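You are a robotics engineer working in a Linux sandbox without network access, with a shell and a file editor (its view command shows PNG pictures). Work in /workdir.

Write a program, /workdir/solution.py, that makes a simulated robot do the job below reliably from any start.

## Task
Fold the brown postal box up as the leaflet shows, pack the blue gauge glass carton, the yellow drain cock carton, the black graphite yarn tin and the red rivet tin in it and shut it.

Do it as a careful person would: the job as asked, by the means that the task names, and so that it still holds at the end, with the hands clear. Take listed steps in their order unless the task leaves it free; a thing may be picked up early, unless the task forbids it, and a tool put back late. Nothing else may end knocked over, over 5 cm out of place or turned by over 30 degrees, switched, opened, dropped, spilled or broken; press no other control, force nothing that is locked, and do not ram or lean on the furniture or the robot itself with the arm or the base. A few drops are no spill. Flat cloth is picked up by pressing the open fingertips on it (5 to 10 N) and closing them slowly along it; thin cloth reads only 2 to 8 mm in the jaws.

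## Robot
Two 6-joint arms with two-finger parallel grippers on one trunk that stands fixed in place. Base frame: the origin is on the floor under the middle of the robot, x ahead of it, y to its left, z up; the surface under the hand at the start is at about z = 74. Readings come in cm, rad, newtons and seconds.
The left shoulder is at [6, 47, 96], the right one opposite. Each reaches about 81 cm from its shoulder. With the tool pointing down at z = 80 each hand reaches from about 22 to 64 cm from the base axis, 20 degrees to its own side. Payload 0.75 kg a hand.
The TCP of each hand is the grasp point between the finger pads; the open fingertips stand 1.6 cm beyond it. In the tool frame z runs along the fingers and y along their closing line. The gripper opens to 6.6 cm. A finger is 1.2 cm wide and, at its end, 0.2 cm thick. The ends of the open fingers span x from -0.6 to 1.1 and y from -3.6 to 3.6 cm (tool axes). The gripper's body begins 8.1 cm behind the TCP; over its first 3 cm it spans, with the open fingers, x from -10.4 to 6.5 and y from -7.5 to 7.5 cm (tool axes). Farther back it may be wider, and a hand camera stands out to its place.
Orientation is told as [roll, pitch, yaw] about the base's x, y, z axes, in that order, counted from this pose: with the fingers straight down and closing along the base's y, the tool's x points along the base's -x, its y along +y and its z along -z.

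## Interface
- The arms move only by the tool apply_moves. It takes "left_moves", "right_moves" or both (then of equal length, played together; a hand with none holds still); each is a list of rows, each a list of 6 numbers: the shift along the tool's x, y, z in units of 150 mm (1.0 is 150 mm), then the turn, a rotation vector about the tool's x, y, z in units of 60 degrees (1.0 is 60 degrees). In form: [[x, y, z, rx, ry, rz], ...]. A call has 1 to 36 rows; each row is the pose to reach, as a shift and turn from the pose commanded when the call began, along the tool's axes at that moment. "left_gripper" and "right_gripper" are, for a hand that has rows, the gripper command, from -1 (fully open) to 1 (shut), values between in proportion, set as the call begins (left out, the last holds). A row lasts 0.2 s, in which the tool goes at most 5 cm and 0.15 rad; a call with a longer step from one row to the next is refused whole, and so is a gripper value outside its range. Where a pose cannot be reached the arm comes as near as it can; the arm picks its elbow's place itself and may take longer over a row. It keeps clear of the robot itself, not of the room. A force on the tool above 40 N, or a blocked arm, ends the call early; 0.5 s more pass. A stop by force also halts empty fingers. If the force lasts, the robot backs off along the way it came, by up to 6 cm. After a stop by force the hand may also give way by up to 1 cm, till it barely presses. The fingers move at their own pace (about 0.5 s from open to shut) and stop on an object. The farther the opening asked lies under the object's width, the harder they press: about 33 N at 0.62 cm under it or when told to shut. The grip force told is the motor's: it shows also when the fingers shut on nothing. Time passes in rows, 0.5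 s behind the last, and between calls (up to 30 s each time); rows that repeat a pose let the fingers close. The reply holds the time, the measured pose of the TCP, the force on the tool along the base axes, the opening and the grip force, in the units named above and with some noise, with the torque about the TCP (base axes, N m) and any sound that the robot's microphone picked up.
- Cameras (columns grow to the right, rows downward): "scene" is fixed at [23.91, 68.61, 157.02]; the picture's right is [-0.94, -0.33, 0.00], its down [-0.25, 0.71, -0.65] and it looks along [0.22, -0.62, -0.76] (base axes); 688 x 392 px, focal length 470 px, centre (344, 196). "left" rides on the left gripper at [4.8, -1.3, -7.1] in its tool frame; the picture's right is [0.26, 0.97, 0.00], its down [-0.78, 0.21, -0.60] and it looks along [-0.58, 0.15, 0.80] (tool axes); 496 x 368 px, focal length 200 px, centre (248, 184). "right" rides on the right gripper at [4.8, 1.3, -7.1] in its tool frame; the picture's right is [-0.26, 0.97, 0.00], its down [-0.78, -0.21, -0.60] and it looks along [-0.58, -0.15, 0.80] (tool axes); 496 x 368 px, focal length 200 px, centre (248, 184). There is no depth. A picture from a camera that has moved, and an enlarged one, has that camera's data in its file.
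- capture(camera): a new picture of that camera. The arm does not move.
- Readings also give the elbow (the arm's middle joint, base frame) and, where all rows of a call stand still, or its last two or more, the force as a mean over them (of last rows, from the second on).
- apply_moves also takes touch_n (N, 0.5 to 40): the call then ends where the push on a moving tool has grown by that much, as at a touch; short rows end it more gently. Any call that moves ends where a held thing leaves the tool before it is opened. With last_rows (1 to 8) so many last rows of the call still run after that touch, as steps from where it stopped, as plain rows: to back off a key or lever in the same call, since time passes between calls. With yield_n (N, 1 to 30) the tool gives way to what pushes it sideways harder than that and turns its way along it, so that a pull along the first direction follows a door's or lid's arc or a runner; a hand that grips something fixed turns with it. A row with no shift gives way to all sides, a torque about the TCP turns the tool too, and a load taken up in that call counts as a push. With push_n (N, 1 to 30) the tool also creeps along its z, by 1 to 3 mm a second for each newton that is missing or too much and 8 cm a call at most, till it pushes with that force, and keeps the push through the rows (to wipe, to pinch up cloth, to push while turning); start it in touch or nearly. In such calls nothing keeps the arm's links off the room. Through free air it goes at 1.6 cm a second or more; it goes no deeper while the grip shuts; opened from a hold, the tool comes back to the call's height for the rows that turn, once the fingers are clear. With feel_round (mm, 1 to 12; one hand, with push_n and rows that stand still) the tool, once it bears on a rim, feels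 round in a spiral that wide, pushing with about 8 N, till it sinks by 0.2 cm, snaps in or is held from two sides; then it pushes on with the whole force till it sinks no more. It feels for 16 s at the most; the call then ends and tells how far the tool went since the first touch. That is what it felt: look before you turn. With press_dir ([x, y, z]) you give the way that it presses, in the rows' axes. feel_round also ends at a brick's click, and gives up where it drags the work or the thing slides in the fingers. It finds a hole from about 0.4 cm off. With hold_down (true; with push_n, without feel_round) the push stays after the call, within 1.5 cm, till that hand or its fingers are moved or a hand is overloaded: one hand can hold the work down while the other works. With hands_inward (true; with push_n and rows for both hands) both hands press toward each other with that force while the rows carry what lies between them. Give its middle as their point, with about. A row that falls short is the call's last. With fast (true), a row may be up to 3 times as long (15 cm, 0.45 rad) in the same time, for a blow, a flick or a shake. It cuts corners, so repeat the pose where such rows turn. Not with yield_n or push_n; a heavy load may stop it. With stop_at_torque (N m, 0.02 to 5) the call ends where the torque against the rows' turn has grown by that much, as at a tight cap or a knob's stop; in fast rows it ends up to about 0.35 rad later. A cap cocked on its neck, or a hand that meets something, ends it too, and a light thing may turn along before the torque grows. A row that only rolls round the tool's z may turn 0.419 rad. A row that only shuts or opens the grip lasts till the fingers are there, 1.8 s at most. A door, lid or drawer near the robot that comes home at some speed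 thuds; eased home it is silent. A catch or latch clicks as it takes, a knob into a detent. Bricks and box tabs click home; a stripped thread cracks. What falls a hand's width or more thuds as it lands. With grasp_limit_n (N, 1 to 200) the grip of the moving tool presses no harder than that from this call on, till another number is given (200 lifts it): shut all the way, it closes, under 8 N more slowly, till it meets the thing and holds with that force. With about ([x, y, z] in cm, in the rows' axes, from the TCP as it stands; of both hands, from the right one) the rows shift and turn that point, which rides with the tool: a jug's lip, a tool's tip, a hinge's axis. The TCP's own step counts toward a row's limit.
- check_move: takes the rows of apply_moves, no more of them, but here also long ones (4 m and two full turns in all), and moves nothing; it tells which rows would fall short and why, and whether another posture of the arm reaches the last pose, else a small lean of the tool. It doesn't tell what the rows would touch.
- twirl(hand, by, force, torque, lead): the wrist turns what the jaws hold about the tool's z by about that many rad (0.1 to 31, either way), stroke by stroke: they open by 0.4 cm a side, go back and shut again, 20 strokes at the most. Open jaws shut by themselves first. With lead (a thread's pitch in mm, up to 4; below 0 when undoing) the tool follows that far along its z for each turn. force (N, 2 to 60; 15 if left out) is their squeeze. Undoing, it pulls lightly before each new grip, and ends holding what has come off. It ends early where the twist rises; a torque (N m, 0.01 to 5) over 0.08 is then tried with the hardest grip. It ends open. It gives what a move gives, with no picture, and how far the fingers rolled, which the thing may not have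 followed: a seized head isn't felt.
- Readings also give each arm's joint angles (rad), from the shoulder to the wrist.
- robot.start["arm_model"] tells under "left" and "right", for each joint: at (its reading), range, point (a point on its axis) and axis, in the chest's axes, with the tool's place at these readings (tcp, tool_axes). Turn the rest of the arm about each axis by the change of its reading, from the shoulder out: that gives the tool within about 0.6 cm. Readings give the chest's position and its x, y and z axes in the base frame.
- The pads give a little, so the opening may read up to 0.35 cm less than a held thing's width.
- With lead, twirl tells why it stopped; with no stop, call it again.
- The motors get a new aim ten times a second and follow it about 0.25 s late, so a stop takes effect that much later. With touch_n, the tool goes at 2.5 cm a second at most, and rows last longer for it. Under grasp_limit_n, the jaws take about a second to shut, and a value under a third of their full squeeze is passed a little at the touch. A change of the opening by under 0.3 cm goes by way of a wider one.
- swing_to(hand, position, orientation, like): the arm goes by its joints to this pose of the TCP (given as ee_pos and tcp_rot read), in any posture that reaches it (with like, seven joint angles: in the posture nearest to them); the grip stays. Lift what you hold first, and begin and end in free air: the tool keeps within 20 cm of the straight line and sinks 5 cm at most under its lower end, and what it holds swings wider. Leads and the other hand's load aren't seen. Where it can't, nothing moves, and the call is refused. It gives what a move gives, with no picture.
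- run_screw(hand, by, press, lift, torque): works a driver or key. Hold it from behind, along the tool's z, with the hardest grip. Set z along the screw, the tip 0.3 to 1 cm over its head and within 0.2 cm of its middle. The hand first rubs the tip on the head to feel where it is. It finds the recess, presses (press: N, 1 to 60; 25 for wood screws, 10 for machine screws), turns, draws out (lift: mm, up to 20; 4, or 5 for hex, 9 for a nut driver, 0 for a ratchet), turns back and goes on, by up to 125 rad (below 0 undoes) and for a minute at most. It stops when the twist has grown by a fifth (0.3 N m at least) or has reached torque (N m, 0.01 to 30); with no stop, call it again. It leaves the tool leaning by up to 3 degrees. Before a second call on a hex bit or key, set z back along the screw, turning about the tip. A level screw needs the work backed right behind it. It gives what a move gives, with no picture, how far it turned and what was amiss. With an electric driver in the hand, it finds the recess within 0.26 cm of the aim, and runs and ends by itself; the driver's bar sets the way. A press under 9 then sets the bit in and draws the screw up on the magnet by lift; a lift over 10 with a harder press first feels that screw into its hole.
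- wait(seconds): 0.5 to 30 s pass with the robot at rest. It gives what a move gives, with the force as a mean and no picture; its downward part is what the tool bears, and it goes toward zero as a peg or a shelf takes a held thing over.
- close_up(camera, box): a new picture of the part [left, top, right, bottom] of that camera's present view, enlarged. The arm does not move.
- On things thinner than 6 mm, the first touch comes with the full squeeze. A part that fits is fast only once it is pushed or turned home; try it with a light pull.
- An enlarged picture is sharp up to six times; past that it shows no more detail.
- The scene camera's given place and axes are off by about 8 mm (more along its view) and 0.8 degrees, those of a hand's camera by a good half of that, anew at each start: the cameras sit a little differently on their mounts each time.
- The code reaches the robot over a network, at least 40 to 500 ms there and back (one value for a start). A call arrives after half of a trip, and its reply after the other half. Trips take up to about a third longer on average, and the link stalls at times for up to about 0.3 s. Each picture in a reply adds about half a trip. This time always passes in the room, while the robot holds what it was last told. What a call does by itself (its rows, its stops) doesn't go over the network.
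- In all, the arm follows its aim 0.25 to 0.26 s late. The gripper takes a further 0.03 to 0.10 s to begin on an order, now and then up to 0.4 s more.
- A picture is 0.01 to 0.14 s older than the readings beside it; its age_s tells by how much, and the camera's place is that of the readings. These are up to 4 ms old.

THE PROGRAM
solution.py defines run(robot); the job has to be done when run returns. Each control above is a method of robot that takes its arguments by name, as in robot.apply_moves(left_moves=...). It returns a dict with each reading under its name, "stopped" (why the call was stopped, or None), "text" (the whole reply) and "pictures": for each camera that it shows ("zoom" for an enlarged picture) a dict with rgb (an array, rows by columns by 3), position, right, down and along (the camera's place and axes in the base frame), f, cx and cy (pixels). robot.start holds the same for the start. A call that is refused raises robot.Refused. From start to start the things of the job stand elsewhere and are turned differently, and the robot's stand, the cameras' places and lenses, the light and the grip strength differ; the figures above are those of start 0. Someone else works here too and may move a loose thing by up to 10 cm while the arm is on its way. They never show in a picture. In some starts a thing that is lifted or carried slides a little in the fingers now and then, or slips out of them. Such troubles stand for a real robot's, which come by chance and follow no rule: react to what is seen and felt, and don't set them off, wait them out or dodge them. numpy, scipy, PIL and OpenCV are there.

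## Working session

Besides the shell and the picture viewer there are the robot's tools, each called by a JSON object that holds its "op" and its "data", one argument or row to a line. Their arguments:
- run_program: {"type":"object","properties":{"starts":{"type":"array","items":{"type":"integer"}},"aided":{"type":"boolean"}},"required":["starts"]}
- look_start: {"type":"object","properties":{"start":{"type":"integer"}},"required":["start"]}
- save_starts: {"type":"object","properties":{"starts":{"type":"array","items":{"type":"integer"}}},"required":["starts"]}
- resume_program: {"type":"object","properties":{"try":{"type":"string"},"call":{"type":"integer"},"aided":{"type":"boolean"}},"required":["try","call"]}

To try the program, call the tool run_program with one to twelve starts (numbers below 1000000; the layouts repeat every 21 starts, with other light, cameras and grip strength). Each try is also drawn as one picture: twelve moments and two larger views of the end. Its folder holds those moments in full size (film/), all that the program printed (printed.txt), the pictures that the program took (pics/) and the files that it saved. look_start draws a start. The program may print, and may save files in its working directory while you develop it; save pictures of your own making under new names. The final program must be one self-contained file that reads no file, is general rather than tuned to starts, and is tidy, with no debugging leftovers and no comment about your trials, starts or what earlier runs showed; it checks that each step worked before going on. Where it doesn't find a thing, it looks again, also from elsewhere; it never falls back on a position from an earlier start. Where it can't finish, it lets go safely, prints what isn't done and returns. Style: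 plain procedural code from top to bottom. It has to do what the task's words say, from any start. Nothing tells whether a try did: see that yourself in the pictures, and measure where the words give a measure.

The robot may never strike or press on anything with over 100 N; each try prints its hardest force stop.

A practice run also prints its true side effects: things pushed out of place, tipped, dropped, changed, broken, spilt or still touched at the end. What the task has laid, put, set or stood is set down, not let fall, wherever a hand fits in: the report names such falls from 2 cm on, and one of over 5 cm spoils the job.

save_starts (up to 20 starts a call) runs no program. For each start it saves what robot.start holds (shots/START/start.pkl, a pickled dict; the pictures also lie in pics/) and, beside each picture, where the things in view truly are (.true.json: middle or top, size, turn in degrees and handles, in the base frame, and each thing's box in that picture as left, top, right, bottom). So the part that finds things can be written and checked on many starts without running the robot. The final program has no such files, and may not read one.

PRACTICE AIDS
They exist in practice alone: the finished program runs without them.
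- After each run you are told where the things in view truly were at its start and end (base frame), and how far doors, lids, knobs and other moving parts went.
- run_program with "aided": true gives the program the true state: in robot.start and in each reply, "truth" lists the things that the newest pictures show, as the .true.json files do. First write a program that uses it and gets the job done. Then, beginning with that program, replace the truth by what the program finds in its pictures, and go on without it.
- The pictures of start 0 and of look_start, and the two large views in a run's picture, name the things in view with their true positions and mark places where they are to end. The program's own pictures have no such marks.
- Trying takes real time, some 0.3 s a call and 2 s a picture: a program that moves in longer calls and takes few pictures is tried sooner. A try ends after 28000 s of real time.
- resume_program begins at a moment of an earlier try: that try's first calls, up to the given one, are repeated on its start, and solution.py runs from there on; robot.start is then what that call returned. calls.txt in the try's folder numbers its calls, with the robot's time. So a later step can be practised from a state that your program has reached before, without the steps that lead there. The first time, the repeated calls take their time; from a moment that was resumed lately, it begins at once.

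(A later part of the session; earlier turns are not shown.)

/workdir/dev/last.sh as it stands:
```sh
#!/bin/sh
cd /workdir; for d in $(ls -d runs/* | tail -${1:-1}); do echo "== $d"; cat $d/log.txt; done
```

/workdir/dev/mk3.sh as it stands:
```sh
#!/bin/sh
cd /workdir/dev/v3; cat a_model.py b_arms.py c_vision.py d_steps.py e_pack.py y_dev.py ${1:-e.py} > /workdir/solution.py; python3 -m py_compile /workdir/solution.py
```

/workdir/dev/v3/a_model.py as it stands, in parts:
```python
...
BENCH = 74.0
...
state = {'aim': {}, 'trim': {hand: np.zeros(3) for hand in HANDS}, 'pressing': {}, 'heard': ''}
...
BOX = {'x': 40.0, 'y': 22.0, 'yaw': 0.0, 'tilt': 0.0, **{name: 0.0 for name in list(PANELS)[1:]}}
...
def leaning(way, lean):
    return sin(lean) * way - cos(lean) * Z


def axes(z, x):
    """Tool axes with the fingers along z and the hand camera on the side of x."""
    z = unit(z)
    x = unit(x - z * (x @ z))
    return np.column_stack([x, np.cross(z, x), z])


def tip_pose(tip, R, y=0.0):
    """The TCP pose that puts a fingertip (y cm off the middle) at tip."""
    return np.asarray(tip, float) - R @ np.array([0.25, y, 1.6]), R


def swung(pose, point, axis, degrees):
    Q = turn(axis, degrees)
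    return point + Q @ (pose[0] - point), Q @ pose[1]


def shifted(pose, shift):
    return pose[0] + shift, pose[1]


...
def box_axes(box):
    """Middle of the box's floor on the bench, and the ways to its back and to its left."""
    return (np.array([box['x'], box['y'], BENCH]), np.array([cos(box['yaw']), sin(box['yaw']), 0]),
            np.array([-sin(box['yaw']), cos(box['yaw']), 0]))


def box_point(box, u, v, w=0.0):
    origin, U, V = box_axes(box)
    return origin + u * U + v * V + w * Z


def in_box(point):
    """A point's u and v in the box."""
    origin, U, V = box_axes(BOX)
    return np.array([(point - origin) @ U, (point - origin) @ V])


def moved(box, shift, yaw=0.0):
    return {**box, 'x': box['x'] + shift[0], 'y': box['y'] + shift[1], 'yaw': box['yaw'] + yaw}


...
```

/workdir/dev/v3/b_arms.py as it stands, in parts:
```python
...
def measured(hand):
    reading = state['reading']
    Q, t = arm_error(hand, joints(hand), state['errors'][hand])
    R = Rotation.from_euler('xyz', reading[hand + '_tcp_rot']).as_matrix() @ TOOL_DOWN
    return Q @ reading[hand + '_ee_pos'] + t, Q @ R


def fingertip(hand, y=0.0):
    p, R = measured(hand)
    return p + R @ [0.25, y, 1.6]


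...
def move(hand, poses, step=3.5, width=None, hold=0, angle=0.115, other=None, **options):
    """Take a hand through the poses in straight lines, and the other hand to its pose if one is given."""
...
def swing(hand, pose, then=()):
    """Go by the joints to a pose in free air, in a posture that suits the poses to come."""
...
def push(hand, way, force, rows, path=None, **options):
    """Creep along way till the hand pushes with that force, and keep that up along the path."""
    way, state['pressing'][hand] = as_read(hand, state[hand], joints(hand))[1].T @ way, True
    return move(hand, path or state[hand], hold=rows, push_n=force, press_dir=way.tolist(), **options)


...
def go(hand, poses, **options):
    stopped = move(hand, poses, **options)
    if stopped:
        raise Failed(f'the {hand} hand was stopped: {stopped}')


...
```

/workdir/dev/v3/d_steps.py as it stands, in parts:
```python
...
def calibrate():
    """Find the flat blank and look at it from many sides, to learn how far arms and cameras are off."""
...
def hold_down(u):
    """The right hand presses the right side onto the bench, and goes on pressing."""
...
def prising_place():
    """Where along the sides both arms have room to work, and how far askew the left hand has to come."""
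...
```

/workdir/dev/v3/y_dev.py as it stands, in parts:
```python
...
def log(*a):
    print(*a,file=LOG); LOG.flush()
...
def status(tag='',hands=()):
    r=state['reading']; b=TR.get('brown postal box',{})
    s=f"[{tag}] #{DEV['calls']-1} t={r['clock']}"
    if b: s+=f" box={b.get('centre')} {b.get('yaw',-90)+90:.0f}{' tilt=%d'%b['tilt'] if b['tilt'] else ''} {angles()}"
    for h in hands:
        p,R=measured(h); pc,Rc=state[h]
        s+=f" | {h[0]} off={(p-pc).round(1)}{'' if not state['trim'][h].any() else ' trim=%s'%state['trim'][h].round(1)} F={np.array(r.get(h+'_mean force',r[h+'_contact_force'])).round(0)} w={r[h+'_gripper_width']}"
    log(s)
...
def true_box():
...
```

View /workdir/runs/085_start3/film.png

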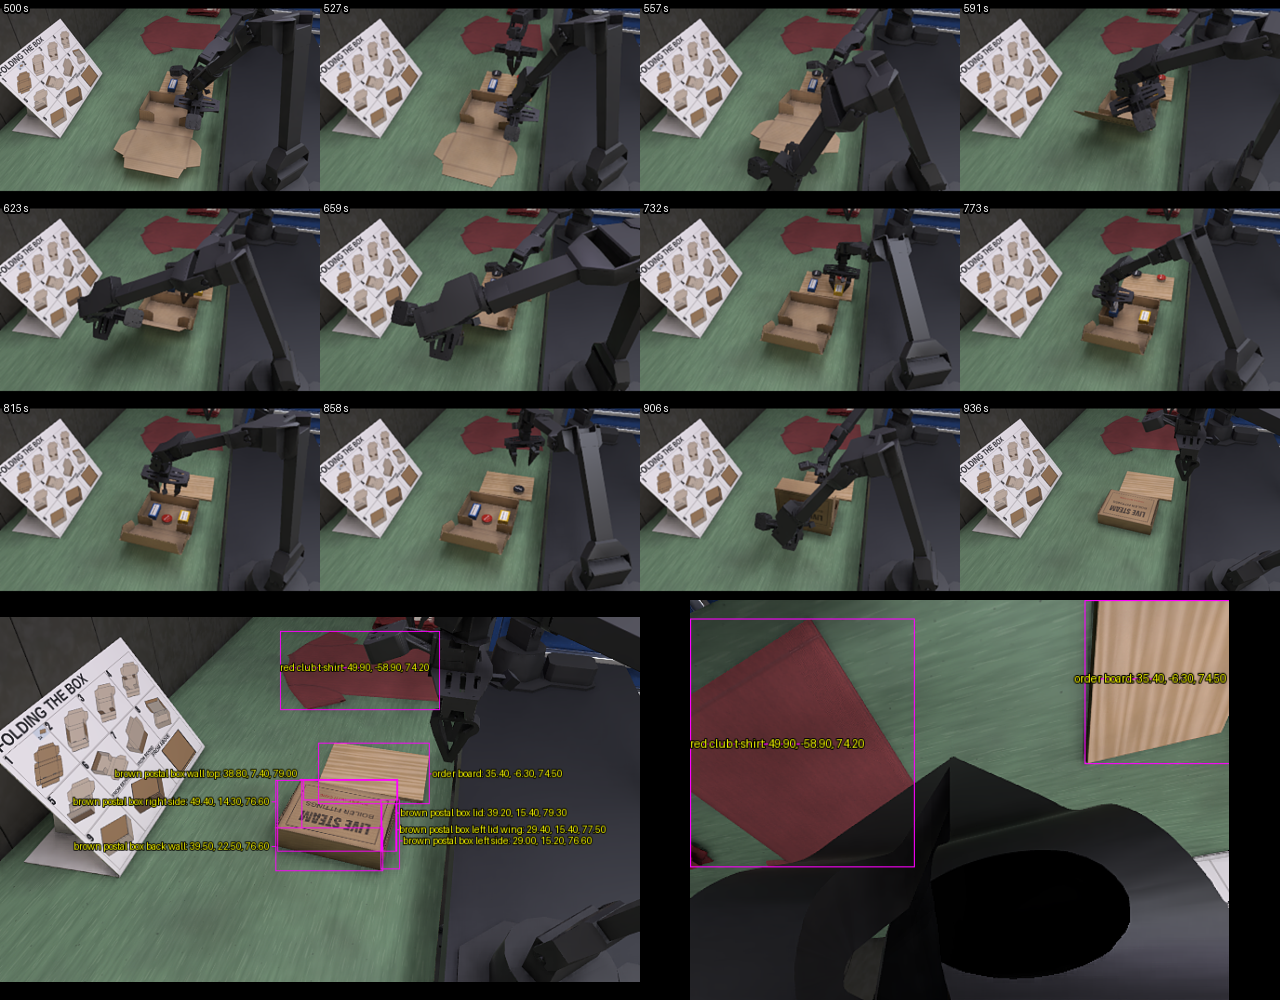

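```bash
cd /workdir; cat > dev/v3/e.py <<'E'
def trial(u, skew, lean, force, rate):
    _, U, V = box_axes(BOX); _, U2, V2 = box_axes(moved(BOX,(0,0),skew))
    start = tip_pose(box_point(BOX, u, 16.2, 0.3), axes(leaning(-V2, lean), -U2), 3.3)
    swing('left', shifted(start, 4 * Z))
    go('left', shifted(start, 0.4 * Z), step=1.5, hold=1, width=6.6)
    move('left', shifted(start, -0.9 * Z), step=0.1, touch_n=3)
    z0=fingertip('left', 3.3)[2]-BENCH
    move('left', shifted(state['left'], 0.1 * Z - (in_box(fingertip('left', 3.3))[1] - 14.4) * V), step=0.3)
    push('left', -V, force, 3)
    edge = fingertip('left', 3.3)
    hinge, shift, aim = edge - 25.1 * V, measured('left')[0] - state['left'][0], state['aim']['left']
    touching = state['left'] = shifted(state['left'], shift)
    aim['command'] = shifted(aim['command'], shift)
    lifted=lambda angle, inward: swung(shifted(touching, -inward * V), hinge, U, angle)
    b0=true_box()
    move('left', [lifted(angle, angle * rate) for angle in np.r_[1:6,7]], hold=1)
    b=true_box()
    log(f"skew {skew} lean {lean} F {force} rate {rate:.2f}: z0={z0:.2f} v={in_box(edge)[1]:.2f} z={edge[2]-BENCH:.2f} -> tilt {b['tilt']} ls {b['left side']:.1f} v={in_box(fingertip('left',3.3))[1]:.1f}", 'OK' if b['tilt']>2 else '--')
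    move('left', [lifted(4,-1),lifted(6,-3)])
def fresh(robot):
    calibrate()
    t=true_box(); bias=(BOX['x']-t['x'],BOX['y']-t['y'])
    u,skew=prising_place(); hold_down(u)
    for k in range(3):
        for v in ((skew,61,7,1/30),(0,25,7,1/30),(0,40,7,1/30),(skew,61,11,1/12),(0,25,11,1/12),(0,12,7,1/30)):
            t=true_box(); BOX.update(x=t['x']+bias[0],y=t['y']+bias[1],yaw=t['yaw'])
            try: trial(u,*v)
            except (Failed,robot.Refused) as e: log(v,e)
        status('round',['right'])
E
sh dev/mk3.sh
```

```text
(no output)
```

{"op": "run_program", "data": {
  "starts": [11,1],
  "aided": true
}}

```text
start 11: the program ran to its end; ended at 312 s after 177 calls; force stops 2, the hardest at 49 N; side effects: none; picture: runs/086_start11/film.png
truly, at the start (base frame, cm): brown postal box middle [34.5, 17.5, 74.1], turned -56.0 degrees; blue gauge glass carton middle [42.0, -7.9, 76.0], turned -88.0 degrees; brown postal box inside top [34.7, 17.5, 74.3], turned -56.0 degrees; yellow drain cock carton middle [30.3, -8.0, 76.0], turned -88.0 degrees; black graphite yarn tin middle [42.4, -17.1, 75.9], turned -88.0 degrees; red rivet tin middle [30.7, -17.2, 75.9], turned -88.0 degrees; brown postal box front wall middle [26.2, 11.8, 74.1], turned to -0.0 degrees (shut 90.0, open 0.0); brown postal box right side middle [41.5, 7.0, 74.1], turned to 0.0 degrees (shut 90.0, open 0.0); brown postal box wall top middle [23.9, 10.3, 74.1], turned to -0.0 degrees (shut 90.0, open 0.0); brown postal box right front ear middle [33.1, 1.3, 74.1], turned to -0.0 degrees (shut 90.0, open 0.0); brown postal box inner wall middle [21.7, 8.8, 74.1], turned to -0.0 degrees (shut 90.0, open 0.0); brown postal box back wall middle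 [42.9, 23.1, 74.1], turned to -0.0 degrees (shut 90.0, open 0.0); brown postal box right back ear middle [49.8, 12.7, 74.1], turned to 0.0 degrees (shut 90.0, open 0.0); brown postal box left side middle [27.5, 27.9, 74.1], turned to 0.0 degrees (shut 90.0, open 0.0); brown postal box left front ear middle [19.0, 22.1, 74.1], turned to -0.0 degrees (shut 90.0, open 0.0); order board middle [36.0, -11.9, 74.5], turned -88.0 degrees
truly, at the end (base frame, cm): brown postal box middle [38.1, 15.1, 74.2], turned -59.0 degrees; blue gauge glass carton middle [42.0, -7.9, 76.0], turned -87.0 degrees; brown postal box inside top [38.3, 15.1, 74.3], turned -59.0 degrees; yellow drain cock carton middle [30.3, -8.0, 76.0], turned -88.0 degrees; black graphite yarn tin middle [42.4, -17.1, 75.9], turned -87.0 degrees; red rivet tin middle [30.7, -17.2, 75.9], turned -88.0 degrees; brown postal box right side middle [44.6, 4.3, 74.2], turned to 0.0 degrees (shut 90.0, open 0.0); brown postal box right back ear middle [53.2, 9.4, 74.2], turned to 1.0 degrees (shut 90.0, open 0.0); brown postal box left back ear middle [40.3, 31.0, 74.2], turned to 0.1 degrees (shut 90.0, open 0.0); brown postal box left side middle [31.7, 25.8, 74.2], turned to -0.1 degrees (shut 90.0, open 0.0); brown postal box back wall middle [46.8, 20.2, 74.2], turned to -0.0 degrees (shut 90.0, open 0.0); brown postal box right front ear middle [35.8, -1.0, 74.2], turned to 0.1 degrees (shut 90.0, open 0.0); brown postal box left lid wing middle [49.3, 35.2, 74.2], turned to 0.0 degrees (shut 90.0, open 0.0); brown postal box right lid wing middle [61.1, 15.4, 74.2], turned to 1.0 degrees (shut 90.0, open 0.0); brown postal box left front ear middle [22.9, 20.6, 74.2], turned to 0.0 degrees (shut 90.0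, open 0.0); brown postal box front wall middle [29.5, 9.9, 74.2], turned to 0.0 degrees (shut 90.0, open 0.0)
truly, parts that move: brown postal box front wall turns from 90 (shut) to 0 (open) degrees: -0 at the start, -0 to -0 on the way, 0 at the end; brown postal box right side turns from 90 (shut) to 0 (open) degrees: 0 at the start, -0.1 to 5.8 on the way, 0 at the end; brown postal box wall top turns from 90 (shut) to 0 (open) degrees: -0 at the start, -0 to -0 on the way, -0 at the end; brown postal box right front ear turns from 90 (shut) to 0 (open) degrees: -0 at the start, -0 to 0.1 on the way, 0.1 at the end; brown postal box inner wall turns from 90 (shut) to 0 (open) degrees: -0 at the start, -0 to -0 on the way, -0 at the end; brown postal box back wall turns from 90 (shut) to 0 (open) degrees: -0 at the start, -0 to 1.8 on the way, -0 at the end; brown postal box right back ear turns from 90 (shut) to 0 (open) degrees: 0 at the start, 0 to 1 on the way, 1 at the end; brown postal box left side turns from 90 (shut) to 0 (open) degrees: 0 at the start, -0.2 to 6.3 on the way, -0.1 at the end

start 1: the program ran to its end; ended at 288 s after 182 calls; force stops 2, the hardest at 52 N; side effects: post box is still touched; picture: runs/086_start1/film.png
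truly, at the start (base frame, cm): brown postal box middle [38.4, 24.9, 74.1], turned -64.0 degrees; blue gauge glass carton middle [39.8, -4.6, 76.0], turned -73.0 degrees; brown postal box inside top [38.6, 25.0, 74.3], turned -64.0 degrees; yellow drain cock carton middle [28.5, -7.7, 76.0], turned -73.0 degrees; black graphite yarn tin middle [42.5, -13.4, 75.9], turned -73.0 degrees; red rivet tin middle [31.2, -16.5, 75.9], turned -73.0 degrees; order board middle [35.0, -10.1, 74.5], turned -73.0 degrees; brown postal box front wall middle [29.4, 20.4, 74.1], turned to -0.0 degrees (shut 90.0, open 0.0); brown postal box wall top middle [26.9, 19.2, 74.1], turned to -0.0 degrees (shut 90.0, open 0.0); brown postal box inner wall middle [24.5, 18.0, 74.1], turned to -0.0 degrees (shut 90.0, open 0.0); brown postal box right front ear middle [34.8, 9.1, 74.1], turned to -0.0 degrees (shut 90.0, open 0.0); brown postal box right side middle [44.0, 13.6, 74.1], turned to 0.0 degrees (shut 90.0, open 0.0); brown postal box left front ear middle [23.7, 31.6, 74.1], turned to -0.0 degrees (shut 90.0, open 0.0); brown postal box left side middle [32.8, 36.2, 74.1], turned to 0.0 degrees (shut 90.0, open 0.0); brown postal box back wall middle [47.4, 29.4, 74.1], turned to -0.0 degrees (shut 90.0, open 0.0); brown postal box right back ear middle [53.0, 18.1, 74.1], turned to 0.0 degrees (shut 90.0, open 0.0)
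truly, at the end (base frame, cm): brown postal box middle [45.4, 18.1, 74.2], turned -56.0 degrees; blue gauge glass carton middle [40.6, -5.9, 76.0], turned -77.0 degrees; brown postal box inside top [45.5, 18.2, 74.3], turned -56.0 degrees; yellow drain cock carton middle [29.3, -8.1, 76.0], turned -77.0 degrees; black graphite yarn tin middle [42.7, -14.8, 75.9], turned -76.0 degrees; red rivet tin middle [31.3, -17.1, 75.9], turned -78.0 degrees; brown postal box front wall middle [37.1, 12.5, 74.2], turned to 0.3 degrees (shut 90.0, open 0.0); brown postal box left side middle [38.3, 28.5, 74.2], turned to 0.3 degrees (shut 90.0, open 0.0); brown postal box wall top middle [34.8, 10.9, 74.2], turned to -0.0 degrees (shut 90.0, open 0.0); brown postal box left front ear middle [29.9, 22.7, 74.2], turned to 0.1 degrees (shut 90.0, open 0.0); brown postal box inner wall middle [32.6, 9.4, 74.2], turned to -0.0 degrees (shut 90.0, open 0.0); brown postal box right front ear middle [44.0, 2.0, 74.2], turned to 0.9 degrees (shut 90.0, open 0.0); brown postal box right side middle [52.5, 7.8, 74.2], turned to 0.3 degrees (shut 90.0, open 0.0); brown postal box left back ear middle [46.6, 34.1, 74.2], turned to 0.0 degrees (shut 90.0, open 0.0); brown postal box back wall middle [53.7, 23.8, 74.2], turned to -0.0 degrees (shut 90.0, open 0.0); brown postal box right back ear middle [60.7, 13.4, 74.2], turned to 0.1 degrees (shut 90.0, open 0.0)
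truly, parts that move: brown postal box front wall turns from 90 (shut) to 0 (open) degrees: -0 at the start, -0 to 0.7 on the way, 0.3 at the end; brown postal box wall top turns from 90 (shut) to 0 (open) degrees: -0 at the start, -0 to -0 on the way, -0 at the end; brown postal box inner wall turns from 90 (shut) to 0 (open) degrees: -0 at the start, -0 to -0 on the way, -0 at the end; brown postal box right front ear turns from 90 (shut) to 0 (open) degrees: -0 at the start, -0 to 1 on the way, 0.9 at the end; brown postal box right side turns from 90 (shut) to 0 (open) degrees: 0 at the start, -0.1 to 5.6 on the way, 0.3 at the end; brown postal box left front ear turns from 90 (shut) to 0 (open) degrees: -0 at the start, -0 to 0.1 on the way, 0.1 at the end; brown postal box left side turns from 90 (shut) to 0 (open) degrees: 0 at the start, -0.1 to 3.7 on the way, 0.3 at the end; brown postal box back wall turns from 90 (shut) to 0 (open) degrees: -0 at the start, -0 to 1.7 on the way, -0 at the end
```

```bash
cd /workdir; sh dev/last.sh 2 | cut -c1-150
```

```text
== runs/086_start1
calibrated 38.0 25.1 26.8  [163, 132, 119, 118, 129, 104, 110, 106, 117, 131, 112, 112, 141, 130, 108, 163]
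[hold] #52 t=67.0 box=[38.7, 25.5, 74.2] 27  | r off=[ 0.1  0.6 -0.1] F=[ 1.  2. 13.] w=0.0
   seen#18 38.4 25.8 27.1 share=0.69 err=-0.4,0.2,0.1 ls=0/0
skew -25 lean 61 F 7 rate 0.03: z0=0.22 v=15.13 z=0.30 -> tilt 6 ls 3.7 v=14.9 OK
skew 0 lean 25 F 7 rate 0.03: z0=0.14 v=15.02 z=0.24 -> tilt 0 ls 0.1 v=13.9 --
  !! STOP left #74 stopped in row 7 (left hand): the force on the tool passed its limit at 52 N (the readings are from 
skew 0 lean 40 F 7 rate 0.03: z0=0.15 v=16.17 z=0.21 -> tilt 0 ls 0.1 v=15.3 --
skew -25 lean 61 F 11 rate 0.08: z0=0.23 v=12.77 z=0.32 -> tilt 0 ls -0.0 v=11.8 --
skew 0 lean 25 F 11 rate 0.08: z0=0.16 v=12.74 z=0.57 -> tilt 0 ls -0.0 v=11.8 --
skew 0 lean 12 F 7 rate 0.03: z0=0.09 v=13.35 z=0.46 -> tilt 0 ls -0.0 v=12.9 --
[round] #98 t=141.8 box=[40.7, 23.7, 74.2] 29  | r off=[ 0.4  0.7 -0. ] F=[-1. -1. -1.] w=0.0
skew -25 lean 61 F 7 rate 0.03: z0=0.27 v=13.39 z=0.37 -> tilt 0 ls -0.0 v=12.8 --
skew 0 lean 25 F 7 rate 0.03: z0=0.18 v=13.30 z=0.51 -> tilt 0 ls -0.0 v=12.7 --
  !! STOP left #116 stopped in row 6 (left hand): the force on the tool passed its limit at 45 N (the readings are from 
skew 0 lean 40 F 7 rate 0.03: z0=0.23 v=16.39 z=0.22 -> tilt 0 ls -0.0 v=15.3 --
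skew -25 lean 61 F 11 rate 0.08: z0=0.25 v=12.76 z=0.38 -> tilt 0 ls 0.5 v=11.9 --
skew 0 lean 25 F 11 rate 0.08: z0=0.19 v=12.83 z=0.56 -> tilt 0 ls 0.4 v=11.9 --
skew 0 lean 12 F 7 rate 0.03: z0=0.11 v=13.15 z=0.48 -> tilt 0 ls 0.3 v=12.7 --
[round] #140 t=215.8 box=[43.6, 20.4, 74.1] 33  | r off=[ 0.5  0.7 -0. ] F=[-1.  0. -0.] w=0.0
skew -25 lean 61 F 7 rate 0.03: z0=0.26 v=14.05 z=0.40 -> tilt 0 ls 1.4 v=13.4 --
skew 0 lean 25 F 7 rate 0.03: z0=0.21 v=13.35 z=0.71 -> tilt 0 ls 1.4 v=12.8 --
skew 0 lean 40 F 7 rate 0.03: z0=0.23 v=12.78 z=0.70 -> tilt 0 ls 0.2 v=12.4 --
skew -25 lean 61 F 11 rate 0.08: z0=0.34 v=13.60 z=0.48 -> tilt 0 ls 0.4 v=12.7 --
skew 0 lean 25 F 11 rate 0.08: z0=0.22 v=12.94 z=0.65 -> tilt 0 ls 0.3 v=11.9 --
skew 0 lean 12 F 7 rate 0.03: z0=0.10 v=13.12 z=0.69 -> tilt 0 ls 0.3 v=12.7 --
[round] #182 t=288.4 box=[45.4, 18.1, 74.2] 34  | r off=[ 0.7  0.6 -0. ] F=[-1.  0.  1.] w=0.0
end 288.4 real=293
== runs/086_start11
calibrated 33.9 17.4 34.2  [153, 139, 106, 132, 124, 110, 112, 99, 123, 115, 128, 121, 129, 115, 109, 152]
[hold] #52 t=76.1 box=[34.7, 17.7, 74.1] 34  | r off=[ 0.1  0.5 -0.4] F=[ 2.  3. 12.] w=0.0
   seen#18 34.2 17.9 34.4 share=0.61 err=-0.6,-0.0,0.3 ls=0/0
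skew -30 lean 61 F 7 rate 0.03: z0=0.20 v=15.09 z=0.25 -> tilt 5 ls 3.4 v=14.8 OK
skew 0 lean 25 F 7 rate 0.03: z0=0.13 v=13.30 z=0.50 -> tilt 0 ls -0.0 v=12.9 --
skew 0 lean 40 F 7 rate 0.03: z0=0.19 v=14.81 z=0.40 -> tilt 0 ls -0.1 v=14.0 --
skew -30 lean 61 F 11 rate 0.08: z0=0.21 v=15.10 z=0.29 -> tilt 5 ls 6.3 v=14.5 OK
skew 0 lean 25 F 11 rate 0.08: z0=0.13 v=12.45 z=0.55 -> tilt 0 ls 0.3 v=11.7 --
skew 0 lean 12 F 7 rate 0.03: z0=0.12 v=13.13 z=0.60 -> tilt 0 ls 0.3 v=12.8 --
[round] #98 t=162.8 box=[35.7, 17.8, 74.1] 33  | r off=[ 0.8  0.3 -0.4] F=[-1. -4. 23.] w=0.0
skew -30 lean 61 F 7 rate 0.03: z0=0.21 v=15.12 z=0.28 -> tilt 6 ls 2.2 v=14.8 OK
skew 0 lean 25 F 7 rate 0.03: z0=0.28 v=13.23 z=0.75 -> tilt 0 ls 1.0 v=12.8 --
skew 0 lean 40 F 7 rate 0.03: z0=0.21 v=14.93 z=0.31 -> tilt 5 ls 3.5 v=14.7 OK
  !! STOP left #120 stopped (left hand): the force on the tool passed its limit at 40 N (the readings are from after the
  !! STOP left #121 stopped in row 3 (left hand): the force on the tool passed its limit at 49 N (the readings are from 
(-30, 61, 11, 0.08333333333333333) the left hand was stopped: stopped in row 3 (left hand): the force on the tool passed its limit at 49 N (the readin
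skew 0 lean 25 F 11 rate 0.08: z0=0.16 v=12.45 z=0.64 -> tilt 0 ls 0.5 v=11.8 --
skew 0 lean 12 F 7 rate 0.03: z0=0.12 v=12.98 z=0.62 -> tilt 0 ls 0.5 v=12.7 --
[round] #135 t=232.2 box=[36.1, 17.9, 74.2] 32  | r off=[ 1.   0.2 -0.3] F=[-1. -0.  0.] w=0.0
skew -30 lean 61 F 7 rate 0.03: z0=0.22 v=13.35 z=0.40 -> tilt 0 ls -0.0 v=12.8 --
skew 0 lean 25 F 7 rate 0.03: z0=0.16 v=13.07 z=0.55 -> tilt 0 ls -0.0 v=12.6 --
skew 0 lean 40 F 7 rate 0.03: z0=0.23 v=12.93 z=0.59 -> tilt 0 ls -0.0 v=12.4 --
skew -30 lean 61 F 11 rate 0.08: z0=0.21 v=12.76 z=0.60 -> tilt 0 ls -0.1 v=12.2 --
skew 0 lean 25 F 11 rate 0.08: z0=0.31 v=12.44 z=0.92 -> tilt 0 ls -0.1 v=11.7 --
skew 0 lean 12 F 7 rate 0.03: z0=0.09 v=13.11 z=0.58 -> tilt 0 ls -0.1 v=12.7 --
[round] #177 t=312.1 box=[38.1, 15.1, 74.2] 31  | r off=[ 1.   0.2 -0.3] F=[ 0. -0.  0.] w=0.0
end 312.1 real=306
```

```bash
cd /workdir; cat dev/mk3.sh; wc -l dev/v3/*.py solution.py; cat dev/v3/a_model.py
```

```text
#!/bin/sh
cd /workdir/dev/v3; cat a_model.py b_arms.py c_vision.py d_steps.py e_pack.py y_dev.py ${1:-e.py} > /workdir/solution.py; python3 -m py_compile /workdir/solution.py
   185 dev/v3/a_model.py
   249 dev/v3/b_arms.py
   329 dev/v3/c_vision.py
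   542 dev/v3/d_steps.py
    29 dev/v3/e.py
   198 dev/v3/e_pack.py
    15 dev/v3/off.py
     8 dev/v3/reloc.py
    16 dev/v3/show.py
   101 dev/v3/y_dev.py
  1633 solution.py
  3305 total
import cv2
import numpy as np
from scipy.spatial.transform import Rotation

HANDS = ('left', 'right')
OTHER = {'left': 'right', 'right': 'left'}
SHOULDER = {'left': np.array([6.0, 47.0, 96.0]), 'right': np.array([6.0, -47.0, 96.0])}
X, Y, Z = np.eye(3)
TOOL_DOWN = np.diag([-1.0, 1.0, -1.0])
BENCH = 74.0
BOARD = 75.0
BOARD_EDGE = 5.0  # the board with the things lies to the right of this y
CARD = 0.3


def mirrored(points):
    return [(u, -v) for u, v in points]


def both_halves(points):
    return points + mirrored(points)[::-1]


# The blank, flat, in cm: u runs from the front wall to the lid and v to the left.
# name: (parent, point on the crease, way from the crease to the free edge, outline)
SIDE = [(-7.4, 10.16), (-7.4, 14.95), (7.35, 14.95), (7.35, 10.16)]
FRONT_EAR = [(-7.33, 14.79), (-11.35, 14.79), (-13.3, 13.85), (-13.3, 10.47), (-7.33, 10.47)]
BACK_EAR = [(7.33, 14.74), (10.85, 14.74), (12.85, 13.72), (12.85, 10.45), (7.33, 10.45)]
WING = [(13.1, 9.72), (13.25, 10.43), (13.75, 11.23), (14.65, 12.05), (16.0, 12.88), (17.5, 13.61),
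        (24.5, 13.61), (26.0, 9.72)]
INNER_WALL = [(-13.14, 9.9), (-17.8, 9.64), (-17.8, 7.35), (-18.3, 7.1), (-18.3, 4.25), (-17.8, 4.0)]
PANELS = {
    'base': (None, (0, 0), (1, 0), both_halves([(-7.66, 10.16), (7.66, 10.16)])),
    'left side': ('base', (0, 10.16), (0, 1), SIDE),
    'right side': ('base', (0, -10.16), (0, -1), mirrored(SIDE)),
    'left front ear': ('left side', (-7.33, 12.6), (-1, 0), FRONT_EAR),
    'right front ear': ('right side', (-7.33, -12.6), (-1, 0), mirrored(FRONT_EAR)),
    'left back ear': ('left side', (7.33, 12.6), (1, 0), BACK_EAR),
    'right back ear': ('right side', (7.33, -12.6), (1, 0), mirrored(BACK_EAR)),
    'front wall': ('base', (-7.66, 0), (-1, 0), both_halves([(-7.66, 10.25), (-12.47, 10.3)])),
    'wall top': ('front wall', (-12.47, 0), (-1, 0), both_halves([(-12.47, 9.9), (-13.14, 9.9)])),
    'inner wall': ('wall top', (-13.14, 0), (-1, 0), both_halves(INNER_WALL)),
    'back wall': ('base', (7.66, 0), (1, 0), both_halves([(7.66, 10.14), (12.47, 10.12)])),
    'lid': ('back wall', (12.47, 0), (1, 0), both_halves([(12.47, 9.72), (26.72, 9.72)])),
    'left lid wing': ('lid', (20.5, 9.72), (0, 1), WING),
    'right lid wing': ('lid', (20.5, -9.72), (0, -1), mirrored(WING)),
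    'tuck flap': ('lid', (26.72, 0), (1, 0), both_halves([(26.72, 9.15), (30.63, 7.97)])),
}

# name: (length, width, and the place u, v in the box). All are 2 cm tall; the tins are round.
ITEMS = {
    'yellow drain cock carton': (5.8, 3.8, 0.2, 5.9),
    'blue gauge glass carton': (7.4, 3.2, 0.2, -6.0),
    'red rivet tin': (4.2, 4.2, 3.2, -0.2),
    'black graphite yarn tin': (4.8, 4.8, -2.5, -0.2),
}

# How far off the readings may be: a camera's shift (cm) and turn (rad), an arm's shift and joint offsets.
HAND_SPREAD = np.array([0.4, 0.4, 0.6] + [0.008] * 3 + [0.6] * 3 + [0.008, 0.012, 0.001, 0.012, 0.05, 0.05, 0.05])
ERROR_SPREAD = {'left': HAND_SPREAD, 'right': HAND_SPREAD, 'scene': np.array([0.8, 0.8, 1.3] + [0.014] * 3)}

# How far a joint trails its command (rad), and per cm of lever: the friction under load, and the sag.
FRICTION = np.array([2, 0, 0, 0, 3, 3, 3]) * 1e-3
LOAD_FRICTION = np.array([0, 0.25, 0, 0.25, 0, 0, 0]) * 1e-3
SAG = np.array([0, 0.34, 0, 0.25, 0, 0, 0]) * 1e-3

state = {'aim': {}, 'trim': {hand: np.zeros(3) for hand in HANDS}, 'pressing': {}, 'heard': ''}

# What is known of the box: x, y and yaw of its floor, its tilt forward, and each flap's angle, in degrees.
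BOX = {'x': 40.0, 'y': 22.0, 'yaw': 0.0, 'tilt': 0.0, **{name: 0.0 for name in list(PANELS)[1:]}}


class Failed(Exception):
    """A step that could not be done."""


# ---------------------------------------------------------------- geometry

def unit(v):
    v = np.asarray(v, float)
    return v / np.linalg.norm(v)


def rotation(vector):
    return cv2.Rodrigues(np.asarray(vector, float))[0]


def turn(axis, degrees):
    return rotation(unit(axis) * np.radians(degrees))


def rotation_vector(R):
    return Rotation.from_matrix(R).as_rotvec()


def sin(degrees):
    return np.sin(np.radians(degrees))


def cos(degrees):
    return np.cos(np.radians(degrees))


def level(azimuth):
    return np.array([cos(azimuth), sin(azimuth), 0.0])


def leaning(way, lean):
    return sin(lean) * way - cos(lean) * Z


def axes(z, x):
    """Tool axes with the fingers along z and the hand camera on the side of x."""
    z = unit(z)
    x = unit(x - z * (x @ z))
    return np.column_stack([x, np.cross(z, x), z])


def tip_pose(tip, R, y=0.0):
    """The TCP pose that puts a fingertip (y cm off the middle) at tip."""
    return np.asarray(tip, float) - R @ np.array([0.25, y, 1.6]), R


def swung(pose, point, axis, degrees):
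    Q = turn(axis, degrees)
    return point + Q @ (pose[0] - point), Q @ pose[1]


def shifted(pose, shift):
    return pose[0] + shift, pose[1]


def steps(start, end, size):
    return np.linspace(start, end, int(np.ceil(abs(end - start) / size)) + 1)[1:]


def box_axes(box):
    """Middle of the box's floor on the bench, and the ways to its back and to its left."""
    return (np.array([box['x'], box['y'], BENCH]), np.array([cos(box['yaw']), sin(box['yaw']), 0]),
            np.array([-sin(box['yaw']), cos(box['yaw']), 0]))


def box_point(box, u, v, w=0.0):
    origin, U, V = box_axes(box)
    return origin + u * U + v * V + w * Z


def in_box(point):
    """A point's u and v in the box."""
    origin, U, V = box_axes(BOX)
    return np.array([(point - origin) @ U, (point - origin) @ V])


def moved(box, shift, yaw=0.0):
    return {**box, 'x': box['x'] + shift[0], 'y': box['y'] + shift[1], 'yaw': box['yaw'] + yaw}


def panel_frames(box):
    """For each panel (R, t): the point (u, v, 0) of the flat blank lies at R (u, v, 0) + t."""
    frames = {}
    for name, (parent, point, way, _) in PANELS.items():
        if parent is None:
            Q, foot = turn(box_axes(box)[2], -box['tilt']), box_point(box, -7.8, 0)
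            frames[name] = Q @ turn(Z, box['yaw']), foot + Q @ (box_point(box, 0, 0, CARD / 2) - foot)
        else:
            R, t = frames[parent]
            point = np.array([*point, 0.0])
            Q = rotation(np.radians(box[name]) * np.array([way[1], -way[0], 0]))
            frames[name] = R @ Q, t + R @ (point - Q @ point)
    return frames


def on_panel(box, name, u, v, w=0.0):
    R, t = panel_frames(box)[name]
    return R @ [u, v, w] + t


def crease(box, name):
    """A flap's crease: its middle, the way to the free edge when unfolded, the parent's inner normal
    and the axis about which the flap folds."""
    parent, point, way, _ = PANELS[name]
    R, t = panel_frames(box)[parent]
    out, normal = R @ np.array([*way, 0.0]), R[:, 2]
    return R @ np.array([*point, 0.0]) + t, out, normal, np.cross(out, normal)
```

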